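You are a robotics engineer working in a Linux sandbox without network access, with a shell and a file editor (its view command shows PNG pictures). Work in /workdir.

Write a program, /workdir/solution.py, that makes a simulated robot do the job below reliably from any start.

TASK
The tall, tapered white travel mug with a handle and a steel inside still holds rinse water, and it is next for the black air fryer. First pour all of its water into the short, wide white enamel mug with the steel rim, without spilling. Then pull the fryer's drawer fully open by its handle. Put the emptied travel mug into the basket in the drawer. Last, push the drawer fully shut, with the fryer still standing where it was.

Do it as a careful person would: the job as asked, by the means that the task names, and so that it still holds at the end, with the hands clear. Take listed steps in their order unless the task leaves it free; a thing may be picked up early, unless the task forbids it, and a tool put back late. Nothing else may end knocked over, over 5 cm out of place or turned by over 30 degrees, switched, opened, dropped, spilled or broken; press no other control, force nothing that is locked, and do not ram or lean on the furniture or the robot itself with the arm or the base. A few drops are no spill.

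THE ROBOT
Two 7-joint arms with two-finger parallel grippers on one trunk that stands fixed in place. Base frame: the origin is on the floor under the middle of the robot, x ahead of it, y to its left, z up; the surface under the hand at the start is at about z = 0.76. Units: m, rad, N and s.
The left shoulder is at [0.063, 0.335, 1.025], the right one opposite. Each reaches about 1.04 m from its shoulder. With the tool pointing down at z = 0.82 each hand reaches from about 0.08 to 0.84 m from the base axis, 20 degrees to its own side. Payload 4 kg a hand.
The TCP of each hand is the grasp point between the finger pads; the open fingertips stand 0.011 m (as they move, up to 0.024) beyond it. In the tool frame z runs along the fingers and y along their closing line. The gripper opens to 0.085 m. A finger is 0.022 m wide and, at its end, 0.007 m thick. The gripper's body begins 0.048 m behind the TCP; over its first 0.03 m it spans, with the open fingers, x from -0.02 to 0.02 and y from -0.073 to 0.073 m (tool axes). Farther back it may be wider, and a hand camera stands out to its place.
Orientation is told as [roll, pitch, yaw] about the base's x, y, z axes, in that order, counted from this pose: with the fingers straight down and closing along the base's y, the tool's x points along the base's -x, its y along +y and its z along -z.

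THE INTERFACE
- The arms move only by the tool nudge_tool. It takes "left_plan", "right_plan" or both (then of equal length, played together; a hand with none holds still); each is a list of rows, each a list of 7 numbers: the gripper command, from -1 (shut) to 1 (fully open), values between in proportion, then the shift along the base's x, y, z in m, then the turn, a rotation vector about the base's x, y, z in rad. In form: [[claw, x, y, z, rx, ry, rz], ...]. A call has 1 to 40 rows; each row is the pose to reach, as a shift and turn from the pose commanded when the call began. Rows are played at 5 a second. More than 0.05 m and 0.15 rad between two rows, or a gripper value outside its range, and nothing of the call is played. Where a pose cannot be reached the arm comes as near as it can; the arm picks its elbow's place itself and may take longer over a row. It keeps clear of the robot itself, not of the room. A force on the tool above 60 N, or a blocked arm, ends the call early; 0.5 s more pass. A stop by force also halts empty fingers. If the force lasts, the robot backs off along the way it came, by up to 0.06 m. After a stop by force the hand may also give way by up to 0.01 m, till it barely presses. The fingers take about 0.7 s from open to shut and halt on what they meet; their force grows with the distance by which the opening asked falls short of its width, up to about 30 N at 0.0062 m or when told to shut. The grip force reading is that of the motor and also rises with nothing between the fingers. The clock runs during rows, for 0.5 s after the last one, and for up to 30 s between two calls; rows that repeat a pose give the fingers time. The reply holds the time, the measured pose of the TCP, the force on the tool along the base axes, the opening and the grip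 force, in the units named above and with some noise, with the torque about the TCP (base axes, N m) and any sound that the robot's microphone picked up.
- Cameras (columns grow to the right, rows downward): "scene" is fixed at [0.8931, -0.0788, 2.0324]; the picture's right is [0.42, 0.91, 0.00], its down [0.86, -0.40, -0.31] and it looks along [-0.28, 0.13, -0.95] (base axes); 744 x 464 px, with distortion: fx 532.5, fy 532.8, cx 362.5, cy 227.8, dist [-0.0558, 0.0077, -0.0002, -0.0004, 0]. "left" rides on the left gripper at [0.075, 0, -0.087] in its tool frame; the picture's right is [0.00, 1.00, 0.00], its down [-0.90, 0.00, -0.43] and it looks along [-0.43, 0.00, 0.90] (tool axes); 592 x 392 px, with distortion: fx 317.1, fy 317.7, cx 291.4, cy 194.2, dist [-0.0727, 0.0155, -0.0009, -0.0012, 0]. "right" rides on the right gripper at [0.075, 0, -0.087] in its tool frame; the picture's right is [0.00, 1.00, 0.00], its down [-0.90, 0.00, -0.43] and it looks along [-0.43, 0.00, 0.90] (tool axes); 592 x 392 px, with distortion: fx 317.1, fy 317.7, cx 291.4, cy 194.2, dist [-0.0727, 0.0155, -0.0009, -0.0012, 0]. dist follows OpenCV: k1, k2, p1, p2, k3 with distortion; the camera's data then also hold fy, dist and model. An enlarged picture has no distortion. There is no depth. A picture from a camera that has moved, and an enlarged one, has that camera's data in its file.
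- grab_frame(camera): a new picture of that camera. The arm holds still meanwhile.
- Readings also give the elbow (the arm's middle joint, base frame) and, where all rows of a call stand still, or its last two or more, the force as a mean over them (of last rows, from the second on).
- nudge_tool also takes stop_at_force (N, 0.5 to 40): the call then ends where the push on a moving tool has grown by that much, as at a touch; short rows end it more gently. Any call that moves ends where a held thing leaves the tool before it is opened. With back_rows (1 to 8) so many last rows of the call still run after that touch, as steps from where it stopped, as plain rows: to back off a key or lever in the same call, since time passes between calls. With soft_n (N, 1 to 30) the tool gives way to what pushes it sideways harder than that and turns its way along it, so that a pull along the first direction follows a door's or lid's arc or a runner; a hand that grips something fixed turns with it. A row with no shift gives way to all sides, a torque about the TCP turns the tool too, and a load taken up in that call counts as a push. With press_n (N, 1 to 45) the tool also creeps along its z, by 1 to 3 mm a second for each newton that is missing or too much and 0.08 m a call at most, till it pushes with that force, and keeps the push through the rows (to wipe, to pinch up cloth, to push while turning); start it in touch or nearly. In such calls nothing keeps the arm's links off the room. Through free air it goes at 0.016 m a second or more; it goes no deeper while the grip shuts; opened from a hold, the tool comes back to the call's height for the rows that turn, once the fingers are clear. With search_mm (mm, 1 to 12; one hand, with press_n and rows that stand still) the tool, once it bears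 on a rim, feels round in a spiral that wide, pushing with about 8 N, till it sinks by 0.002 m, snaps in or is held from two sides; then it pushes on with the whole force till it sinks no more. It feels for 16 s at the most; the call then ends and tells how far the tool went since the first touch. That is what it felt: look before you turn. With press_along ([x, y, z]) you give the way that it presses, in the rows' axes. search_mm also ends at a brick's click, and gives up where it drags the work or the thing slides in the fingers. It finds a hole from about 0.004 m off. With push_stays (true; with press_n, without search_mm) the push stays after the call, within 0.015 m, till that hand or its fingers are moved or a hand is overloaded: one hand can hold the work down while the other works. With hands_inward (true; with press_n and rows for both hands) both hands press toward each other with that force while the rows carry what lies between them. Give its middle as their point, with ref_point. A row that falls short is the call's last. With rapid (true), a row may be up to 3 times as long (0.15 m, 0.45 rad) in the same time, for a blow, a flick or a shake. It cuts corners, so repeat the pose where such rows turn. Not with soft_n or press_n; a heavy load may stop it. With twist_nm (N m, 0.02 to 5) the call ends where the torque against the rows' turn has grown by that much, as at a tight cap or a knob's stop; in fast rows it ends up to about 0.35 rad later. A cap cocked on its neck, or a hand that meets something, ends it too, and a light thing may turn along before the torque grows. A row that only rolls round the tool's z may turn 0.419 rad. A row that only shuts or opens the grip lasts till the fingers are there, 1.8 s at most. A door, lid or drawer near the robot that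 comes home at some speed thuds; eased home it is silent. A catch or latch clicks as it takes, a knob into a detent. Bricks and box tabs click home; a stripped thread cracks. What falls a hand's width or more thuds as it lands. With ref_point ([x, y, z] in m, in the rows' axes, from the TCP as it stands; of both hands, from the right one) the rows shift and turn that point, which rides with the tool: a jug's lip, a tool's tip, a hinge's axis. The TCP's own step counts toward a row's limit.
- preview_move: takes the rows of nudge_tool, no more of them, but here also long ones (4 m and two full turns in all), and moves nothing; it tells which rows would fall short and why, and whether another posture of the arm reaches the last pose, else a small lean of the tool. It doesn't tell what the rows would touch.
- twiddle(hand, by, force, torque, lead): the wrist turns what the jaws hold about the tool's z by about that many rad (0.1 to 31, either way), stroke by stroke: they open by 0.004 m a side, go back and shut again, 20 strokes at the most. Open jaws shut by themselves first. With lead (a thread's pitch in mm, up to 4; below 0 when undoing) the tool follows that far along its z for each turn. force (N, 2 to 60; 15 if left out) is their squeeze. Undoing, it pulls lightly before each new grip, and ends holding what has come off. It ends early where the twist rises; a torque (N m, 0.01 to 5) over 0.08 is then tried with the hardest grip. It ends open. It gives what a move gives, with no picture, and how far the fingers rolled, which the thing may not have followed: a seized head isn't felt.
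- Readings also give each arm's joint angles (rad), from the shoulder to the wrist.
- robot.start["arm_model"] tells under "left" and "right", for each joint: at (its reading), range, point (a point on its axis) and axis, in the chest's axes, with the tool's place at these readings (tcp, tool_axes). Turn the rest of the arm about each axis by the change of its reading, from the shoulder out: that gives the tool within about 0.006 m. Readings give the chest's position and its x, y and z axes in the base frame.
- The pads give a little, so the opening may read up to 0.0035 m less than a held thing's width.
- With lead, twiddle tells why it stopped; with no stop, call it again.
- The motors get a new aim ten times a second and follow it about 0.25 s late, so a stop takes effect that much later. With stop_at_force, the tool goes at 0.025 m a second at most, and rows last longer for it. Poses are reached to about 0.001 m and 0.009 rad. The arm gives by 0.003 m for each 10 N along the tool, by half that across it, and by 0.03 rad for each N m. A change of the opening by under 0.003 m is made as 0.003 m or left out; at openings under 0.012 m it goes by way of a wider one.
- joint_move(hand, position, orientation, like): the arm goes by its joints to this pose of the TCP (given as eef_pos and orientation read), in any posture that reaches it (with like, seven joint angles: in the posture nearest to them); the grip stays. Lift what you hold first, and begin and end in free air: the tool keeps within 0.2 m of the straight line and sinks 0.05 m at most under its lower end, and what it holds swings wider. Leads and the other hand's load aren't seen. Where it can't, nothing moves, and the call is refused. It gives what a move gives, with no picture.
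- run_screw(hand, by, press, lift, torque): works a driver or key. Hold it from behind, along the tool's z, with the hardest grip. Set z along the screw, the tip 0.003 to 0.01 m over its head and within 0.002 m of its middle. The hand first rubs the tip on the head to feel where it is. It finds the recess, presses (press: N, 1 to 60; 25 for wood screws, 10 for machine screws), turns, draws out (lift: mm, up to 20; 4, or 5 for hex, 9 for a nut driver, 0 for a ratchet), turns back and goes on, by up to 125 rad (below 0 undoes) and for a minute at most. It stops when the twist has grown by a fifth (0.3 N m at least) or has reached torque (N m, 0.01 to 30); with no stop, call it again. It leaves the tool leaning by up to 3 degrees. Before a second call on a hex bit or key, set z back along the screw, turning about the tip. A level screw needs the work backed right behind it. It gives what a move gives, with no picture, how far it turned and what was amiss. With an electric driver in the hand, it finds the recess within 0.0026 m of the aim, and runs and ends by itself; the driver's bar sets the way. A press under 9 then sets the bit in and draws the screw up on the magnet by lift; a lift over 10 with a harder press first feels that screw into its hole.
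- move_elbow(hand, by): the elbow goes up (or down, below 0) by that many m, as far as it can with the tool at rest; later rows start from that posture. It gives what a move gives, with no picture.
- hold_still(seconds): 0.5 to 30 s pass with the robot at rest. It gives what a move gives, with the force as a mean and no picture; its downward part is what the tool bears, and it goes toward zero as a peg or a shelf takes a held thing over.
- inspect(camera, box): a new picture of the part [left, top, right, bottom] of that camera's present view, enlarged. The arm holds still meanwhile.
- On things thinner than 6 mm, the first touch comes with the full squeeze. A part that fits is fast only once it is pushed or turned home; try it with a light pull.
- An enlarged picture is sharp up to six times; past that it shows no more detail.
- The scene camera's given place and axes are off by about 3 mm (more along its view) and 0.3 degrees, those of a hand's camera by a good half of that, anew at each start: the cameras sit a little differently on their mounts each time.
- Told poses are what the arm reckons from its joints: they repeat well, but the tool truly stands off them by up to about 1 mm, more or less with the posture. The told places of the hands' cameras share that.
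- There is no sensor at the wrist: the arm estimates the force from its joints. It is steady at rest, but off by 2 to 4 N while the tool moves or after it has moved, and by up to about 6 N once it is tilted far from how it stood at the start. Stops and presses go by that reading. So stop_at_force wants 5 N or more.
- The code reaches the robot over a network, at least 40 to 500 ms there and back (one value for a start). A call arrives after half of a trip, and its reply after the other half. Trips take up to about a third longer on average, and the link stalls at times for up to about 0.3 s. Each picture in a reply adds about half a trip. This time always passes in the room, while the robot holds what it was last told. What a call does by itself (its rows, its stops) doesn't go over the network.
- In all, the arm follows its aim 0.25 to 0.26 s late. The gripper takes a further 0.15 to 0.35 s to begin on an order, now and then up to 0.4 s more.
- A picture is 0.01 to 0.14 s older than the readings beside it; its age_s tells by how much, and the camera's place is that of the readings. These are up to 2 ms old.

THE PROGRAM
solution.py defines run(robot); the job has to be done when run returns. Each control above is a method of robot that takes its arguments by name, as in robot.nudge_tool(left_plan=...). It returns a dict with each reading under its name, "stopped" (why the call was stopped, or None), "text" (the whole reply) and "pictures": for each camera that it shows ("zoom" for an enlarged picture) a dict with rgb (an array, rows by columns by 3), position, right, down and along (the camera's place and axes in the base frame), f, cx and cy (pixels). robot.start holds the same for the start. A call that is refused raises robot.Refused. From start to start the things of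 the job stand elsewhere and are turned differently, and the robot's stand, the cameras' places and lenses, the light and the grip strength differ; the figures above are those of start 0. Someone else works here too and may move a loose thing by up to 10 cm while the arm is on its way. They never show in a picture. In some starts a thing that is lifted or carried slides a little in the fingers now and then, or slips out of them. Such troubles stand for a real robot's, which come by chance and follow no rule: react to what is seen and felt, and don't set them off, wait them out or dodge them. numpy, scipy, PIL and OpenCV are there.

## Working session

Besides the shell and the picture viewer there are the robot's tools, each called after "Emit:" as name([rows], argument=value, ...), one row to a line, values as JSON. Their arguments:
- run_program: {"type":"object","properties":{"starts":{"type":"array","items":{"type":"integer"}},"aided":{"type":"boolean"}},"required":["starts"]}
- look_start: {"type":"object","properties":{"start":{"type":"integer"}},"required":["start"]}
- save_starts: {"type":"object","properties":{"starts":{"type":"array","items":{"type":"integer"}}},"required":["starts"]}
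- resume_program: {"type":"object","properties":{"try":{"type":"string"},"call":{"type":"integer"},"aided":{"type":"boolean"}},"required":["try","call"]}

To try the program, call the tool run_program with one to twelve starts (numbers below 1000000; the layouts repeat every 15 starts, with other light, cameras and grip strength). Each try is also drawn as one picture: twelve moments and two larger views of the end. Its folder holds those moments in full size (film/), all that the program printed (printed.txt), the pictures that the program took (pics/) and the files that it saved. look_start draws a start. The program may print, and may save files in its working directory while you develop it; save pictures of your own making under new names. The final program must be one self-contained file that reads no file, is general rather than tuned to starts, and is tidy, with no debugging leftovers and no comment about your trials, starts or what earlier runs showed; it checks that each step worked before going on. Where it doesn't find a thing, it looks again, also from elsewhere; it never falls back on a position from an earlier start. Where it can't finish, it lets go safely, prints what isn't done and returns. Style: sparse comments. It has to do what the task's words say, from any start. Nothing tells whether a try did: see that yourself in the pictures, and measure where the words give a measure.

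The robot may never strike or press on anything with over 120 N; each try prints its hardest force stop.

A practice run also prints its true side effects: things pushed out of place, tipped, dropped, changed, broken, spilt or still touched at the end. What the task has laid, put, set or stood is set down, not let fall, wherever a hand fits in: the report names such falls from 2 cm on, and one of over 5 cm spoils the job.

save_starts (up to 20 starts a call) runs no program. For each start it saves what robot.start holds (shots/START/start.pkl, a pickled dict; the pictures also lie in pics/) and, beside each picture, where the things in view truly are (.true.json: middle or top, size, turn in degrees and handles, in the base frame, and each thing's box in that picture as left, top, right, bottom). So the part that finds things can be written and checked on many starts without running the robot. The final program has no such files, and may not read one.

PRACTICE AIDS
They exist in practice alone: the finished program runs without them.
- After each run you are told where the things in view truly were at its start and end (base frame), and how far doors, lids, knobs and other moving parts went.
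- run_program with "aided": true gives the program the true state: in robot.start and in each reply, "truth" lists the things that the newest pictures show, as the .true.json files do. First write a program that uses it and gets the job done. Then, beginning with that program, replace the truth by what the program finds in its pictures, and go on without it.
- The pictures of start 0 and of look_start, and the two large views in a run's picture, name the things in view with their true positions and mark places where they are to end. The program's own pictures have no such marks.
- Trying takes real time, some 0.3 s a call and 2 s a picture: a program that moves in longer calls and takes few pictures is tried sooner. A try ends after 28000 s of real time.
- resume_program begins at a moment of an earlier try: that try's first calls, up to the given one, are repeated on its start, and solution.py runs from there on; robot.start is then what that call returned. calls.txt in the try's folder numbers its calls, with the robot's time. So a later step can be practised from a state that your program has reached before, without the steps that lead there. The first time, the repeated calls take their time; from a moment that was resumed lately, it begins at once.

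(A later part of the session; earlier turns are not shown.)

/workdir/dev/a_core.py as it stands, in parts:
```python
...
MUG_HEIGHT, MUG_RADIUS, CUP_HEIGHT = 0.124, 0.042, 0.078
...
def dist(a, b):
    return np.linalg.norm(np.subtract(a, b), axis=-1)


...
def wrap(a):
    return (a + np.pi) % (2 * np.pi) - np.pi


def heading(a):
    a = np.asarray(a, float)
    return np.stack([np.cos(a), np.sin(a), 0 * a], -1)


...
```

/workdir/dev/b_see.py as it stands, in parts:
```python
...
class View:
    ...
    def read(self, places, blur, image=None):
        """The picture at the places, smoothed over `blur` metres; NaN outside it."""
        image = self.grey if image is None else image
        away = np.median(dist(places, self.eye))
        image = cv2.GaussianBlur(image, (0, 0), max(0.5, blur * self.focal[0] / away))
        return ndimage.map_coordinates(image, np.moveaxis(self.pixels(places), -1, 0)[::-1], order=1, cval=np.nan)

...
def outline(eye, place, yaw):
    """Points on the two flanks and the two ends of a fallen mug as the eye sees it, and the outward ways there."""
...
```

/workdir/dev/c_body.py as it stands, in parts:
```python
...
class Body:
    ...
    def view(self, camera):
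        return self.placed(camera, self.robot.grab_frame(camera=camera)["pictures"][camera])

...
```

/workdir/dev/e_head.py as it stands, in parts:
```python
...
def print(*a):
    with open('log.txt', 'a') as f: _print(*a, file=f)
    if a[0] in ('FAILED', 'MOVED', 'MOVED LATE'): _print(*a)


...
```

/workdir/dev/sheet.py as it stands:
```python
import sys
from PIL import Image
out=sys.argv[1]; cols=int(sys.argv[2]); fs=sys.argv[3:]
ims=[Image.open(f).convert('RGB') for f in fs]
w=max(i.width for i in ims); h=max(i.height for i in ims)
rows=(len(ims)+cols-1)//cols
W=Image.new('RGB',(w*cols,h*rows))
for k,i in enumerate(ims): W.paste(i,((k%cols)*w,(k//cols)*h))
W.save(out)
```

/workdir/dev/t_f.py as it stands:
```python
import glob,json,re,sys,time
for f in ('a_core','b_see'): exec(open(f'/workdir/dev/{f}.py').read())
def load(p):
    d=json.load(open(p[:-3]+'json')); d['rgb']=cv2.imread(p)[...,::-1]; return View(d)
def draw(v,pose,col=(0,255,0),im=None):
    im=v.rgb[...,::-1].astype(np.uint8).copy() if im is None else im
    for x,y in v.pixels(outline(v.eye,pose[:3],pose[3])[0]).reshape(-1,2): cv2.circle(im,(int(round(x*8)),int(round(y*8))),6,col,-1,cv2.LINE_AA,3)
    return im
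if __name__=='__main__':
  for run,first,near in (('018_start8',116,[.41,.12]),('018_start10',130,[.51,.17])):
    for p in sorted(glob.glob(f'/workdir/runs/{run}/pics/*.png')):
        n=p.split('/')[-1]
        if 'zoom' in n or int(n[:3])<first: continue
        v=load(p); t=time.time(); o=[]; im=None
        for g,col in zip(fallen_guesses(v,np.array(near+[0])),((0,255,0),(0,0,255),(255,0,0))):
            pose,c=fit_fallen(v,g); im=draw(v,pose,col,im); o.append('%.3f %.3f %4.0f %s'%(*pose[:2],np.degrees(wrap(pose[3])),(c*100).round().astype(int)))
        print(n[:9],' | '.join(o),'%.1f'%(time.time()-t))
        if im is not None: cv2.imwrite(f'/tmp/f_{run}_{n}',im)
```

```bash
cd /workdir/runs/028_start5/pics; python3 /workdir/dev/sheet.py /tmp/s.png 3 060_right.png 069_right.png 077_left.png 086_right.png 132_left.png 141_right.png 108_left.png 114_right.png 142_scene.png; grep -n 'joint\|plan {' ../log.txt | cut -c1-150 | tail -42
```

```text
135:< plan {room=0.600 cost=0.384 around=200 slant=15 away=0.380 roll=180 swivel=0 flip=0.000 score=0.216} 0.0s
137:  # 52 75.6 joint right [0.393, -0.0714, 1.0731] F [-1.6, -0.2, -0.2] w 0.048  
138:  # 53 77.2 joint right [0.4325, -0.0668, 1.1518] F [-1.9, -0.3, 0.0] w 0.048  
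161:< plan {room=0.600 cost=0.441 around=280 slant=30 away=0.500 roll=60 swivel=0 flip=0.000 score=0.159} 0.0s
163:  # 60 81.1 joint left [0.421, 0.2729, 1.1635] F [-0.4, -0.5, -1.6] w 0.0852  
164:  # 61 82.8 joint left [0.3839, 0.1282, 1.2134] F [0.4, -0.3, -0.7] w 0.0852  
185:< plan {room=0.600 cost=0.316 around=160 slant=15 away=0.380 roll=180 swivel=0 flip=0.000 score=0.284} 0.0s
187:  # 67 86.5 joint right [0.4752, -0.2063, 1.152] F [-0.4, 1.5, 1.1] w 0.048  
188:  # 68 88.2 joint right [0.4705, -0.3459, 1.1522] F [0.3, 0.8, 1.4] w 0.048  
212:< plan {room=0.600 cost=0.459 around=260 slant=45 away=0.380 roll=60 swivel=0 flip=0.000 score=0.141} 0.0s
214:  # 75 92.2 joint left [0.4693, 0.0104, 1.1598] F [-1.0, -0.2, -1.5] w 0.0852  
215:  # 76 94.6 joint left [0.4926, -0.1384, 1.064] F [-0.7, 0.6, -1.9] w 0.0852  
236:< plan {room=0.600 cost=0.617 around=160 slant=45 away=0.380 roll=180 swivel=0 flip=0.000 score=-0.017} 0.0s
238:  # 82 99.1 joint left [0.4721, -0.0977, 1.0653] F [-1.0, -0.8, -2.1] w 0.0852  
239:  # 83 100.8 joint left [0.4515, -0.0526, 1.0676] F [1.0, 1.5, -0.1] w 0.0852  
240:  # 84 102.5 joint left [0.4288, -0.0037, 1.0702] F [-0.1, -0.6, -1.5] w 0.0852  
241:  # 85 104.2 joint left [0.4048, 0.0471, 1.0733] F [0.1, -0.3, 0.0] w 0.0852  
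242:  # 86 105.9 joint left [0.3797, 0.1014, 1.0773] F [0.1, 0.7, -1.1] w 0.0852  
243:  # 87 107.6 joint left [0.3524, 0.1554, 1.083] F [0.6, 1.5, -0.2] w 0.0852  
244:  # 88 109.3 joint left [0.3246, 0.2102, 1.0886] F [0.9, 0.3, 0.1] w 0.0852  
245:  # 89 110.9 joint left [0.2948, 0.2643, 1.0952] F [0.7, 1.2, 0.0] w 0.0852  
264:< plan {room=0.600 cost=0.590 around=120 slant=57 away=0.500 roll=180 swivel=0 flip=0.000 score=0.010} 0.0s
266:  # 94 115.4 joint right [0.425, -0.1223, 1.1228] F [0.6, -0.6, 0.3] w 0.048  
267:  # 95 118.0 joint right [0.2908, 0.054, 1.1212] F [2.3, -0.4, 1.0] w 0.048  
284:< plan {room=0.600 cost=0.391 around=260 slant=15 away=0.380 roll=0 swivel=0 flip=0.000 score=0.209} 0.0s
286:  # 99 122.5 joint right [0.4497, -0.281, 1.0706] F [-0.7, 1.7, 0.6] w 0.048  
287:  # 100 125.0 joint right [0.3753, -0.6289, 1.1362] F [-2.0, -1.4, -0.1] w 0.048  
304:< plan {room=0.600 cost=0.686 around=280 slant=57 away=0.500 roll=0 swivel=0 flip=1.000 score=-0.086} 0.0s
306:  # 104 128.7 joint left [0.3859, 0.2219, 1.0558] F [-0.8, -0.8, -0.9] w 0.0852  
307:  # 105 130.4 joint left [0.4694, 0.16, 1.0385] F [0.1, -1.4, -0.8] w 0.0852  
308:  # 106 132.1 joint left [0.5354, 0.0801, 1.0413] F [-2.0, -0.3, 1.3] w 0.0852  
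309:  # 107 133.8 joint left [0.5751, -0.0148, 1.0615] F [-0.8, -2.8, 1.2] w 0.0852  
310:  # 108 135.6 joint left [0.5538, -0.1299, 1.0581] F [-1.1, -3.7, -0.6] w 0.0852  
311:  # 109 137.2 joint left [0.4968, -0.2388, 1.0579] F [-0.9, -1.2, -0.6] w 0.0852  
312:  # 110 139.6 joint left [0.4094, -0.327, 1.0623] F [-2.2, -1.3, 0.6] w 0.0852  
313:  # 111 141.3 joint left [0.299, -0.3885, 1.0709] F [-2.8, -0.8, 0.1] w 0.0852  
328:< plan {room=0.564 cost=0.445 around=180 slant=15 away=0.380 roll=180 swivel=0 flip=0.000 score=0.119} 0.0s
330:  # 114 145.3 joint right [0.5212, -0.3393, 1.136] F [-1.6, -1.9, 0.2] w 0.048  
331:  # 115 147.2 joint right [0.4401, 0.0014, 1.1517] F [0.4, -0.5, -0.8] w 0.048  
351:< plan {yaw=0.802 room=0.484 cost=0.105 reversed=0.000 spin=-150 swivel=0 flip=0.000 spot=3.000 score=0.379} 0.0s
352:< plan {yaw=0.802 room=0.827 cost=0.087 reversed=0.000 spin=75 swivel=-20 flip=0.000 spot=3.000 score=0.739} 0.0s
354:< plan {room=0.600 cost=0.581 around=100 slant=15 away=0.500 roll=60 swivel=0 flip=0.000 score=0.019} 0.0s
```

View /tmp/s.png

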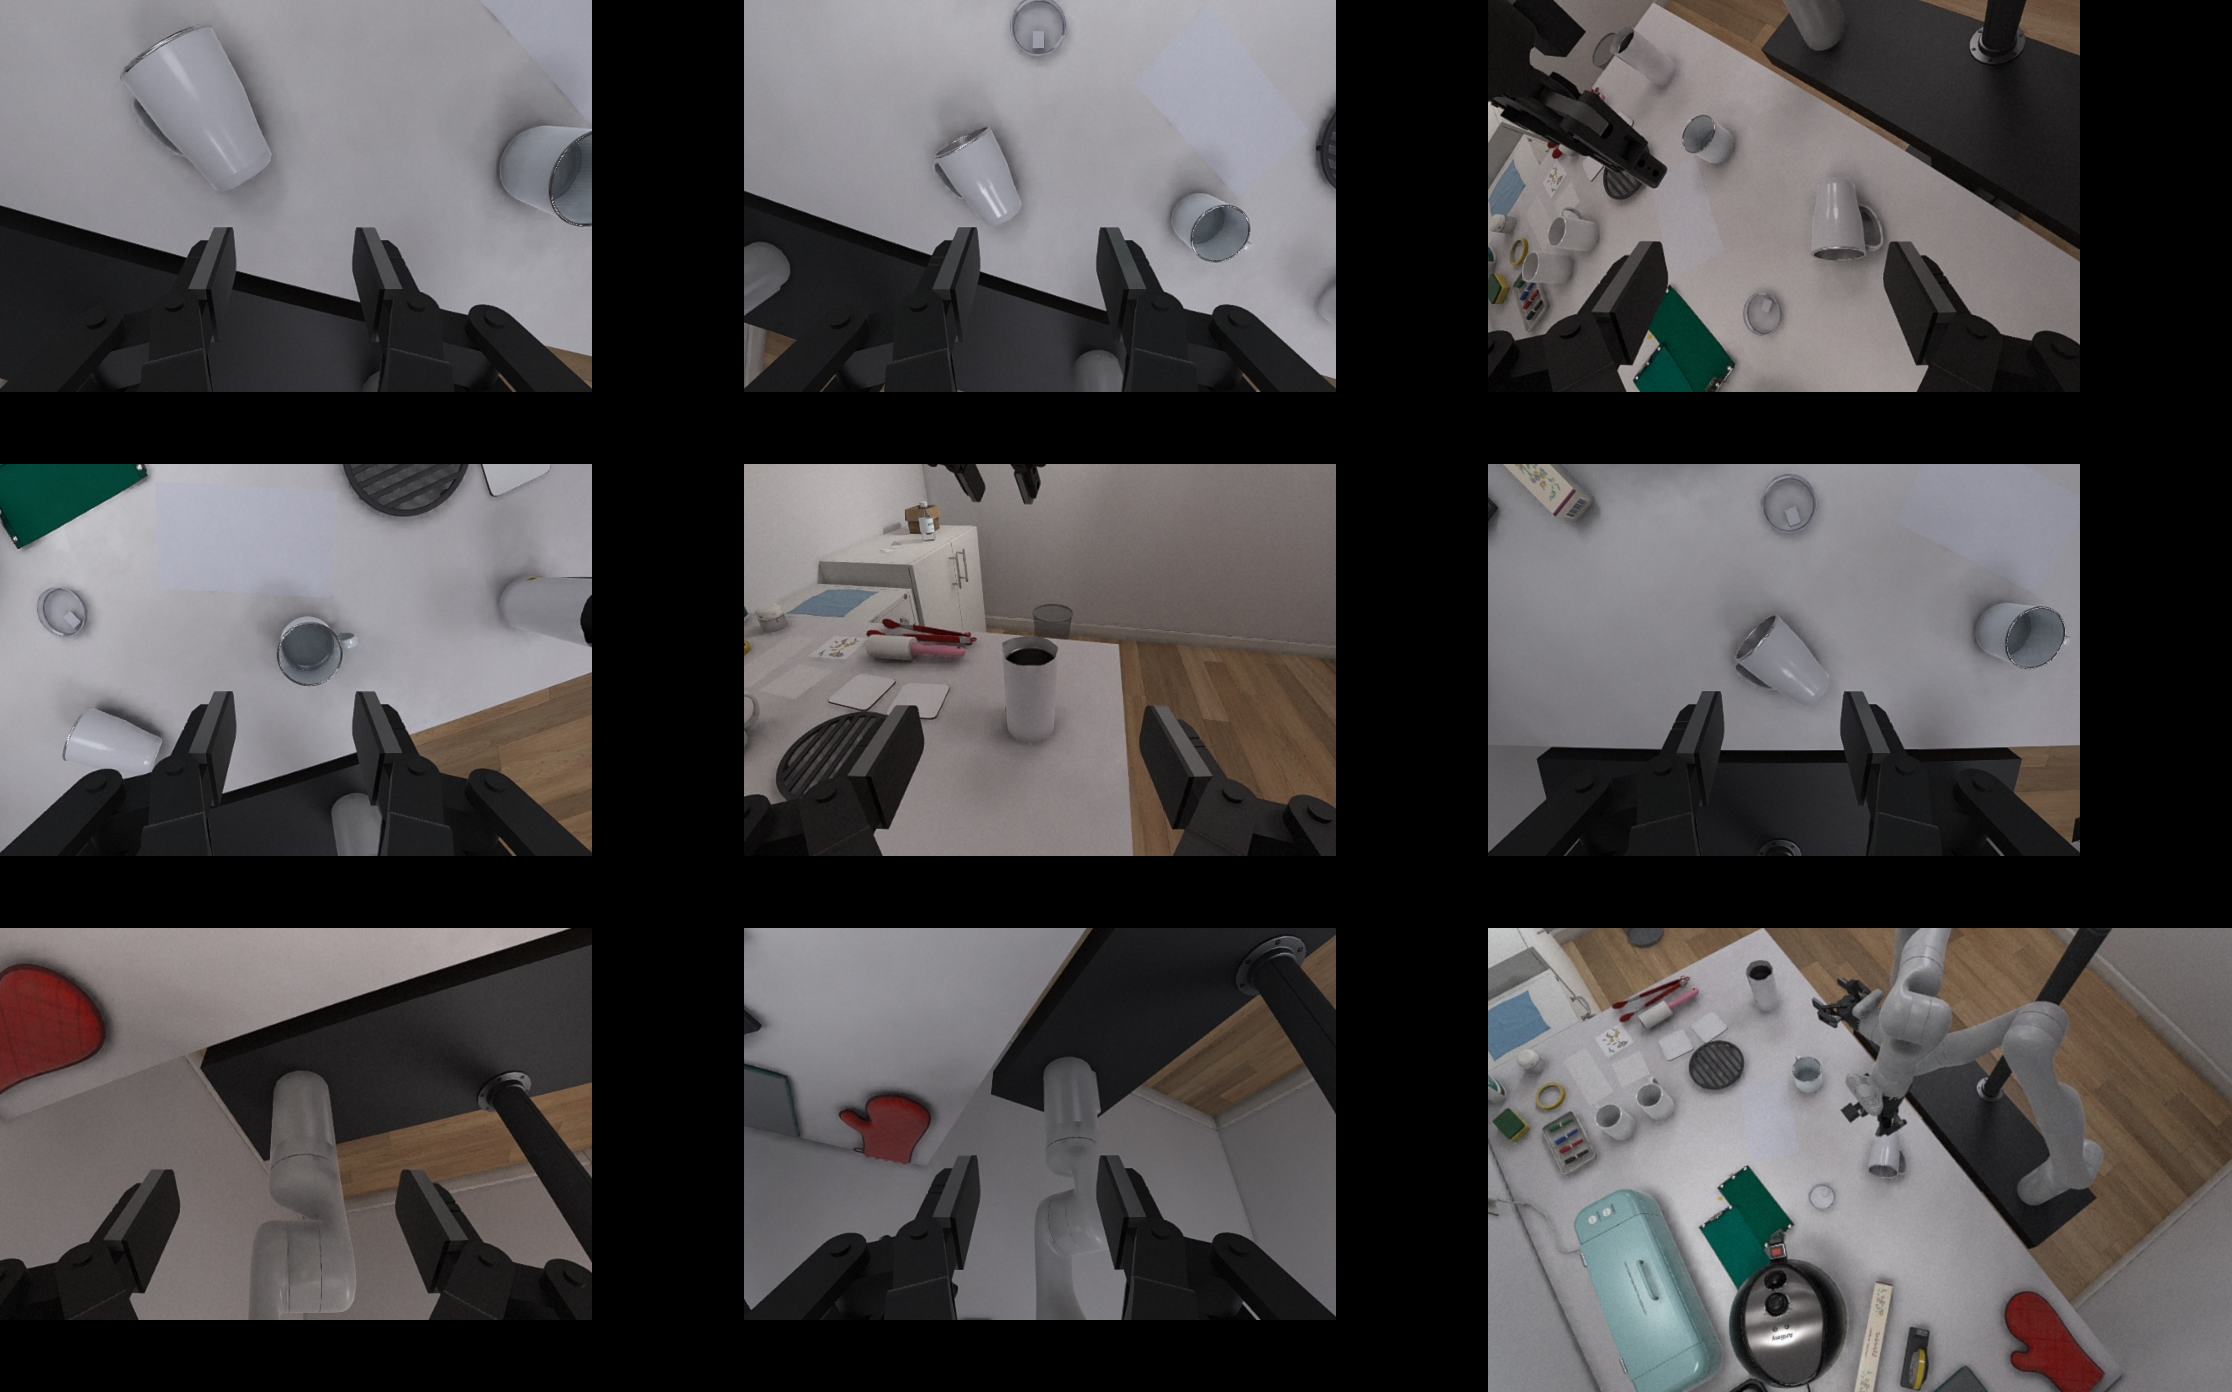

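```bash
cd /workdir/dev; grep -v '^< fit\|insp\|< handle' ../runs/028_start12/log.txt | cut -c1-210 | grep -v '0.0, 0.0, 0.0, 0.0' | tail -75; cat e14.py; ls ../runs/028_start12/pics | grep -v json | tail -22 | tr '\n' ' '
```

```text
  # 33 grab right ((t [0.4402, -0.2738, 0.985] 2.094 1) (e [0.4166, -0.229, 0.838] -0.349 0))
< tint 0.052 0.0s
> tip_out
  # 34 grab left ((t [0.4402, -0.2738, 0.985] 2.094 1) (e [0.4166, -0.229, 0.838] -0.349 0))
  # 36 60.7 nudge right [0.4698, -0.3235, 0.9388] F [-0.1, -1.4, -4.7] w 0.0128  
  # 37 grab left ((t [0.4532, -0.2948, 0.957] 2.094 37) (e [0.4166, -0.229, 0.838] -0.349 0))
  # 39 66.3 nudge right [0.4516, -0.2909, 0.9494] F [-2.2, -1.3, -6.9] w 0.0128  
  # 40 71.0 nudge right [0.4243, -0.2451, 0.9636] F [-0.3, -0.1, -6.1] w 0.0128  
  # 41 74.7 hold_ right [0.4244, -0.2454, 0.9637] F [-0.2, 0.0, -6.1] w 0.0128  
  # 42 79.7 nudge right [0.4693, -0.3215, 0.9477] F [2.8, -0.4, -0.9] w 0.0128  
  # 43 grab right ((t [0.4402, -0.2728, 0.985] 2.094 1) (e [0.4166, -0.229, 0.838] -0.349 0))
< tint 0.009 0.0s
< tip_out True 0.3s
< pour None 2.0s
> open_drawer
< plan {yaw=2.097 room=0.765 cost=0.102 spot=0.000 aim=90 rest=0.000 turns=0.000 tilt=0.000 spin=-30 hover=0.180 score=0.663} 0.0s
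  # 44 84.2 nudge right [0.5909, -0.1029, 0.946] F [1.3, -0.3, -1.5] w 0.0128  
  # 45 87.1 nudge right [0.5903, -0.0713, 0.9088] F [-1.2, -2.7, -4.4] w 0.0128  
DROP 0
  # 46 88.8 nudge right [0.591, -0.071, 0.9083] F [-1.6, -2.6, -2.5] w 0.0752  
  # 47 90.5 hold_ right [0.591, -0.071, 0.908] F [-1.6, -2.6, -2.5] w 0.0752  
  # 48 93.1 nudge right [0.5905, -0.1024, 0.948] F [1.7, -0.7, -1.6] w 0.0749  
  # 49 95.0 nudge right [0.5913, -0.1025, 0.9476] F [1.4, -0.6, -1.4] w 0.0  
  # 50 95.9 nudge right [0.5912, -0.1023, 0.9499] F [1.3, -1.1, -2.0] w 0.0  
> after_slip
  # 51 97.3 nudge right [0.5913, -0.1023, 0.9497] F [1.4, -1.1, -1.9] w 0.048  
  # 52 98.6 nudge right [0.5903, -0.1027, 0.9994] F [3.2, -0.1, -1.2] w 0.048  
> find the travel mug
  # 53 grab left ((t [0.5411, -0.0121, 0.854] 0.227 82) (e [0.4166, -0.229, 0.838] -0.349 0))
  # 58 grab left ((t [0.5411, -0.0121, 0.854] 0.227 82) (e [0.4166, -0.229, 0.838] -0.349 0))
< fallen ([0.3685, -0.1941, 0.76, 5.1105] [0.10429999977350235, 0.27090001106262207, 0.4115999937057495, 0.032600000500679016])
< fallen ([0.5322, -0.0075, 0.76, 3.6979] [0.12240000069141388, 0.5401999950408936, 0.3158000111579895, 0.026599999517202377])
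< fallen ([0.2581, -0.3063, 0.76, 0.138] [0.3174000084400177, 0.33799999952316284, 0.15700000524520874, 0.1746000051498413])
  # 59 grab right ((t [0.5411, -0.0121, 0.854] 0.227 82) (e [0.4166, -0.229, 0.838] -0.349 0))
  # 64 grab right ((t [0.5411, -0.0121, 0.854] 0.227 82) (e [0.4166, -0.229, 0.838] -0.349 0))
  # 65 grab scene ((t [0.5411, -0.0121, 0.854] 0.227 82) (e [0.4166, -0.229, 0.838] -0.349 0))
> watch right
< plan {room=0.600 cost=0.341 around=120 slant=15 away=0.380 roll=60 swivel=0 flip=0.000 score=0.259} 0.0s
< route len 0.56 direct 0.56 0.1s
  # 66 106.6 joint right [0.5999, -0.1121, 1.0647] F [0.4, 0.2, 0.5] w 0.048  
  # 67 108.3 joint right [0.6103, -0.1327, 1.1403] F [0.2, 2.3, 0.7] w 0.048  
< watch True 0.3s
  # 68 grab right ((t [0.5411, -0.0121, 0.854] 0.227 82) (e [0.4166, -0.229, 0.838] -0.349 0))
  # 73 grab right ((t [0.5411, -0.0121, 0.854] 0.227 82) (e [0.4166, -0.229, 0.838] -0.349 0))
< fallen ([0.5591, -0.0676, 0.76, 1.891] [0.8334000110626221, 0.9053000211715698, 0.9247000217437744, 0.8784999847412109])
< find None 4.4s
< after_slip None 4.4s
> stand_up
  # 74 grab scene ((t [0.5411, -0.0121, 0.854] 0.227 82) (e [0.4166, -0.229, 0.838] -0.349 0))
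< plan {yaw=1.891 room=0.610 cost=1.500 reversed=1.000 spin=0 swivel=0 flip=0.000 spot=2.000 score=-0.890} 0.0s
< plan {yaw=1.891 room=0.894 cost=0.056 reversed=0.000 spin=30 swivel=-20 flip=0.000 spot=2.000 score=0.838} 0.0s
> watch left
< plan {room=0.600 cost=0.443 around=140 slant=15 away=0.500 roll=180 swivel=0 flip=0.000 score=0.157} 0.0s
< route len 0.98 direct 0.98 0.1s
  # 75 114.5 joint left [0.5645, 0.2867, 1.0968] F [1.3, -1.9, 0.7] w 0.0851  
  # 76 116.8 joint left [0.5043, 0.4548, 1.1438] F [0.4, 2.0, 0.3] w 0.0851  
< watch True 0.2s
  # 77 118.2 nudge right [0.6101, -0.1323, 1.14] F [0.8, 2.8, 0.9] w 0.0851  
< route len 0.69 direct 0.67 0.1s
  # 78 120.2 joint right [0.6272, -0.1278, 1.0804] F [0.1, 1.0, -0.1] w 0.0851  
  # 79 122.0 joint right [0.5491, -0.0382, 0.9691] F [2.8, -0.5, 0.9] w 0.0851  
> clasp right
  # 80 grab right ((t [0.5411, -0.0121, 0.854] 0.227 82) (e [0.4166, -0.229, 0.838] -0.349 0))
< fallen ([0.5567, -0.0677, 0.76, 1.885] [0.7590000033378601, 0.7547000050544739, 0.8321999907493591, 0.8756999969482422])
  # 81 124.8 nudge right [0.5478, -0.038, 0.8855] F [0.5, -1.6, -0.3] w 0.0851  
  # 82 129.1 nudge right [0.5464, -0.0382, 0.7989] F [2.2, -0.4, 1.1] w 0.0851  
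  # 83 131.1 nudge right [0.5466, -0.0378, 0.8] F [1.7, -1.4, 2.8] w 0.0752  
< clasp True 0.9s
  # 84 138.8 nudge right [0.4043, 0.0252, 0.8991] F [0.8, 0.1, -0.8] w 0.0643 stopped in row 36 (right hand): the held thing left the tool; the commanded pose is now the measured one ['stopped in row 36 (right 
< stand_up FAILED the fallen travel mug could not be stood up
< open_drawer FAILED the fallen travel mug could not be stood up
> let_go
< plan {yaw=2.297 room=0.954 cost=0.191 spot=0.000 aim=330 rest=0.000 turns=0.000 tilt=0.000 spin=-162 hover=0.180 score=0.762} 0.0s
  # 85 145.6 nudge right [0.4886, -0.0627, 0.9475] F [-0.5, -0.5, -1.0] w 0.0  
< let_go None 0.1s

TRIES = 40
_pd = Job.put_down
def _p(self):
    if not hasattr(self, 'rng'): self.rng = np.random.default_rng(int(self.home[0] * 1e5) + SEED); self.drops = DROPS
    b, h, r = self.body, self.holder, self.rng
    for _ in range(30 if self.emptied and self.drops else 0):
        spot = np.array([[r.uniform(.36, .64), r.uniform(-.12, .32), .884]]); aim = r.uniform(0, 7)
        mouth = spot[0] + .1 * heading(aim)
        if mouth[0] < .33 or dist(mouth[:2], self.fryer[:2]) < .19 or dist(mouth[:2], self.cup[:2]) < .14: continue
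        try:
            t = try_standing(self.trial_in_hand(), spot, self.cup, self.drawer() + 9)
            t.keep(np.abs(wrap(t['aim'] - aim)) < .3)
            t.go(lambda p, u: holding(p['end'] + .03 * UP, p['aim'], -rad(45) * u), steps(4))
        except Failed: continue
        plan = t.ranked()[0]; self.drops -= 1
        self.make_way(h, plan, course(plan)); self.carry(plan)
        b.play(h, [holding(plan['end'] + .03 * UP, plan['aim'], -rad(45) * u) for u in steps(10)])
        log('DROP', 0)
        b.grip(h, 0.075); b.wait(1.0); b.line(h, holding(plan['goal'], plan['aim'])); b.grip(h, 0.0); b.shift(h, 0.002 * UP)
    _pd(self)
Job.put_down = _p
_sr = Job.stand_ready
def _r(self):
    if getattr(self, 'drops', 0) and not self.holder: self.stand_anew(); return False
    return _sr(self)
Job.stand_ready = _r
SEED, DROPS = 1, 6
055_right.png 068_left.png 069_zoom.png 070_zoom.png 071_zoom.png 072_zoom.png 073_left.png 074_right.png 075_zoom.png 076_zoom.png 077_zoom.png 078_zoom.png 079_right.png 080_scene.png 083_right.png 084_zoom.png 085_zoom.png 086_zoom.png 087_zoom.png 088_right.png 089_scene.png 096_right.png 
```

```bash
cd /workdir/dev; cat mkset.py t_f2.py; cat dr.py
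```

```text
import pickle,os
exec(open('t_f.py').read().split('if __name__')[0])
from multiprocessing import Pool
items=[]
for d in sorted(sum((glob.glob('/workdir/runs/'+p) for p in sys.argv[1:]),[])):
    G=[l for l in open(d+'/log.txt') if re.match(r'\s*# \d+ grab',l)]
    P=[p for p in sorted(glob.glob(d+'/pics/*.png'),key=lambda p:int(p.split('/')[-1].split('_')[0])) if 'zoom' not in p and '/000_' not in p]
    assert len(G)==len(P),(d,len(G),len(P))
    last=None; seen=set(); T=[]
    for l in G:
        m=re.search(r'\(t \[(\S+), (\S+), (\S+)\] (\S+) (\d+)\)',l)
        if m: last=[float(x) for x in m.groups()]
        T.append(last)
    for l,p,t in zip(G,P,T):
        cam=l.split()[3]; assert cam in p
        if cam=='scene' or t is None or (t[4]<60 and t[2]>.89): continue
        key=tuple(np.round(json.load(open(p[:-3]+'json'))['position'],2))+tuple(np.round(t[:2],2))
        if key in seen: continue
        seen.add(key); items.append((p,t))
def one(it):
    p,t=it; v=load(p); return p,t,fallen_guesses(v,np.array(t[:3])+[.05,-.04,0])
R=Pool(2).map(one,items); pickle.dump(R,open('/tmp/fset.pkl','wb')); print(len(R),sum(r[1][4]>60 for r in R))
import pickle
exec(open('t_f.py').read().split('if __name__')[0])
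from multiprocessing import Pool
R=pickle.load(open('/tmp/fset.pkl','rb'))
V=int(sys.argv[1])
def fit(view,pose):
    moves = np.array(list(itertools.product(range(-3, 4), range(-3, 4), [0], range(-3, 4))))
    for step in eval(sys.argv[2]):
        poses = pose + step * moves * [1, 1, 0, 12]
        poses[:, :3] += MUG_HEIGHT / 2 * (heading(pose[3]) - heading(poses[:, 3]))
        places, ways = outline(view.eye, poses[:, :3], poses[:, 3])
        across = np.multiply.outer(max(step, 0.0012) * np.array([-3, -1, 1, 3]), ways)
        d=np.nan_to_num(np.diff(view.read(places + across, step / 3), axis=0))
        if V==0:
            inner, edge, outer = np.abs(d); clear = (edge / (edge + np.minimum(inner, outer) + 0.03)).mean(2)
        if V==1:
            e=d[1]-np.median(d,0)
            m=np.abs(ndimage.uniform_filter1d(e,5,axis=2)); b=ndimage.uniform_filter1d(np.abs(e),5,axis=2)
            clear=(m/(2*b-m+0.02)).mean(2)
        if V==2:
            s=ndimage.uniform_filter1d(d,3,axis=3); inner,edge,outer=np.abs(s)
            rough=ndimage.uniform_filter1d(np.abs(d[1]-s[1]),3,axis=2)
            clear=(edge**2/(edge**2+np.minimum(inner,outer)**2*2+rough**2*4+0.025**2)).mean(2)
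        if V==3:
            s=ndimage.uniform_filter1d(d,5,axis=3); inner,edge,outer=s**2
            busy=ndimage.uniform_filter1d(d[1]**2,5,axis=2)
            clear=(edge/(busy+np.minimum(inner,outer)*3+0.02**2)).mean(2)
        best = np.sqrt(clear.clip(0)).sum(1).argmax() if V else clear.sum(1).argmax()
        pose = poses[best]
    inside = view.read(np.linspace(places[best, 0], places[best, 2], 7)[1:-1], 0.002)
    return pose, clear[best], inside.min()-np.percentile(view.grey, 90), np.median(np.abs(np.diff(inside,axis=1)),0).max()
def one(r):
    p,t,G=r; v=load(p); o=[]
    for g in G:
        pose,c,w,rough=fit(v,g); mid=pose[:2]+.0614*heading(pose[3])[:2]
        ok=t[4]>60 and dist(mid,t[:2])<.012 and abs(abs(np.degrees(wrap(pose[3]-t[3]+np.pi)))-85)<5.5
        o.append((p,ok,pose,c,w,rough,dist(mid,t[:2]) if t[4]>60 else 9))
    return o
O=sum(Pool(2).map(one,R),[]); pickle.dump(O,open(f'/tmp/fres{V}.pkl','wb'))
O=[o for o in O if o[4]>-.9]
for name,sc in (('mean',lambda c:c.mean()),('geo',lambda c:np.prod(c)**.25)):
    T={}
    for o in O:
        if o[1]: T[o[0]]=max(T.get(o[0],0),sc(o[3]))
    F=sorted([(sc(o[3]),o[6]) for o in O if not o[1] and not(o[0] in T and T[o[0]]>sc(o[3]))])[::-1]
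    print(V,name,'true',len(T),np.percentile(list(T.values()),[0,10,25,50,75]).round(2),'false',' '.join('%.2f%s'%(s,'*' if d<.03 else '') for s,d in F[:12]))
import sys,glob,re
for d in sorted(glob.glob('/workdir/runs/%s_start%s'%(sys.argv[1],sys.argv[2] if len(sys.argv)>2 else '*'))):
    print('==',d.split('/')[-1]); o=[]; last=''
    for l in open(d+'/log.txt'):
        l=l.strip()
        m=re.search(r'\(t \[(\S+), (\S+), (\S+)\] \S+ (\d+)\)',l)
        if m:
            t='[%.2f %.2f %.3f t%s]'%(*map(float,m.groups()[:3]),m.group(4))
            if t!=last and o and (m.group(4)!='0' or 't0' not in last or o[-1].startswith('\nDROP')): o.append(t)
            last=t
        if l.startswith('DROP'): o.append('\nDROP %.2f'%float(l.split()[1])); last=''
        elif 'FAILED' in l: o.append(l[2:])
        elif 'stopped' in l: o.append('#%s:%s'%(l.split()[1],l.split('): ')[1][:22]))
        elif re.match(r'> (stand_up|clasp|shut_drawer|open_drawer|stand_anew|put_down|set_in_basket|let_go)',l): o.append(l[2:])
        elif re.match(r'< clasp',l): o.append(l.split()[2]+'(%s)'%w)
        elif l.startswith('> watch'): o.append('w')
        elif l.startswith('< plan') and 'reversed' in l: o.append('{r%s rev%s}'%(re.search(r'room=(\S+)',l)[1][:4],re.search(r'reversed=(\d)',l)[1]))
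        elif l.startswith('< fallen'):
            c=eval(re.findall(r'\[.*?\]',l)[1])
            if c[0]*c[1]*c[2]*c[3]>.45**4: o.append('f'+'/'.join('%d'%(100*x) for x in c))
        m=re.search(r' w (\S+)',l)
        if m: w=m[1]
    print(' '.join(o))
```

```bash
cd /workdir/dev; export OMP_NUM_THREADS=1; time python3 mkset.py '025_*' '026_*' '027_*' '028_*' 2>&1 | tail -3
```

```text
198 72
real	1m23.807s
user	1m58.544s
sys	0m43.613s
```

```bash
cd /workdir/dev; export OMP_NUM_THREADS=1; cat > t_f3.py <<'E'
import pickle
exec(open('t_f.py').read().split('if __name__')[0])
from multiprocessing import Pool
R=pickle.load(open('/tmp/fset.pkl','rb'))
K,FL=float(sys.argv[1]),float(sys.argv[2])
def fit(view,pose):
    moves = np.array(list(itertools.product(range(-3, 4), range(-3, 4), [0], range(-3, 4))))
    red,green,blue=np.moveaxis(np.log(view.rgb+15),2,0)
    ims=[view.grey]+([K*(blue-(red+green)/2)] if K else [])
    for step in (0.003, 0.002, 0.001, 0.0005):
        poses = pose + step * moves * [1, 1, 0, 12]
        poses[:, :3] += MUG_HEIGHT / 2 * (heading(pose[3]) - heading(poses[:, 3]))
        places, ways = outline(view.eye, poses[:, :3], poses[:, 3])
        across = np.multiply.outer(max(step, 0.0012) * np.array([-3, -1, 1, 3]), ways)
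        slopes = np.nan_to_num(np.diff([view.read(places + across, max(step / 3,b), im) for im,b in zip(ims,(0,.001))], axis=1))
        inner, edge, outer = (ndimage.uniform_filter1d(slopes, 5, axis=4) ** 2).sum(0)
        busy = ndimage.uniform_filter1d((slopes[:,1] ** 2).sum(0), 5, axis=2) + 3 * np.minimum(inner, outer)
        clear = (edge / (busy + FL ** 2)).mean(2)
        best = np.sqrt(clear).sum(1).argmax()
        pose = poses[best]
    inside = view.read(np.linspace(places[best, 0], places[best, 2], 5)[1:-1], 0.002)
    return pose, clear[best], inside.min()-np.percentile(view.grey, 90)
def one(r):
    p,t,G=r; v=load(p); o=[]
    for g in G:
        pose,c,w=fit(v,g); mid=pose[:2]+.0614*heading(pose[3])[:2]
        ok=t[4]>75 and dist(mid,t[:2])<.012 and abs(abs(np.degrees(wrap(pose[3]-t[3]+np.pi)))-85)<5.5
        o.append((p,ok,pose,c,w,0,dist(mid,t[:2]) if t[4]>50 else 9))
    return o
O=sum(Pool(2).map(one,R),[]); pickle.dump(O,open(f'/tmp/fres.pkl','wb'))
O=[o for o in O if o[4]>-.9]
sc=lambda c:np.prod(c)**.25
T={}
for o in O:
    if o[1]: T[o[0]]=max(T.get(o[0],0),sc(o[3]))
F=sorted([(sc(o[3]),o[6],o[0]) for o in O if not o[1] and not(o[0] in T and T[o[0]]>sc(o[3]))])[::-1]
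print(K,FL,'true',len(T),np.sort(list(T.values()))[:14].round(2),np.median(list(T.values())).round(2),'\n  false',' '.join('%.2f%s'%(s,'*' if d<.03 else '') for s,d,p in F[:12]))
if len(sys.argv)>3: print(F[:8])
E
time python3 t_f3.py 0 .02 v; python3 t_f3.py 2 .02; python3 t_f3.py 3 .03
```

```text
0.0 0.02 true 38 [0.4  0.42 0.47 0.47 0.61 0.63 0.64 0.66 0.66 0.67 0.67 0.68 0.68 0.7 ] 0.75 
  false 0.57* 0.49 0.46 0.45 0.44 0.44 0.44 0.44 0.43 0.42* 0.42 0.42
[(np.float32(0.5743661), np.float64(0.009076788990487694), '/workdir/runs/025_start7/pics/061_left.png'), (np.float32(0.49128592), np.float64(0.21222642806166178), '/workdir/runs/027_start13/pics/189_left.png'), (np.float32(0.46330172), 9, '/workdir/runs/027_start6/pics/196_left.png'), (np.float32(0.44812235), 9, '/workdir/runs/027_start6/pics/186_left.png'), (np.float32(0.44291475), 9, '/workdir/runs/028_start6/pics/123_right.png'), (np.float32(0.44188184), 9, '/workdir/runs/026_start3/pics/132_left.png'), (np.float32(0.43765864), 9, '/workdir/runs/026_start3/pics/238_right.png'), (np.float32(0.43709052), np.float64(0.2185151610541313), '/workdir/runs/026_start3/pics/307_left.png')]
2.0 0.02 true 37 [0.4  0.54 0.6  0.62 0.62 0.63 0.66 0.67 0.68 0.68 0.69 0.69 0.7  0.7 ] 0.75 
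  false 0.51 0.50 0.46 0.44 0.43 0.43 0.42 0.42 0.41 0.41 0.41 0.41
3.0 0.03 true 38 [0.34 0.39 0.51 0.55 0.57 0.59 0.61 0.61 0.61 0.64 0.65 0.67 0.68 0.68] 0.71 
  false 0.47 0.46 0.43 0.42* 0.41 0.40 0.40 0.40 0.39 0.39 0.39 0.38
real	1m1.335s
user	1m41.375s
sys	0m17.763s
```

```bash
cd /workdir/runs; ls 029_start101/pics | grep -v json | tail -12 | tr '\n' ' '; cd 029_start101/pics; f=$(ls *_left.png | tail -3); python3 /workdir/dev/sheet.py /tmp/s.png 3 $f; echo $f
```

```text
070_right.png 083_left.png 084_zoom.png 087_left.png 088_zoom.png 090_left.png 094_left.png 096_left.png 099_left.png 109_left.png 110_zoom.png 121_right.png 096_left.png 099_left.png 109_left.png
```

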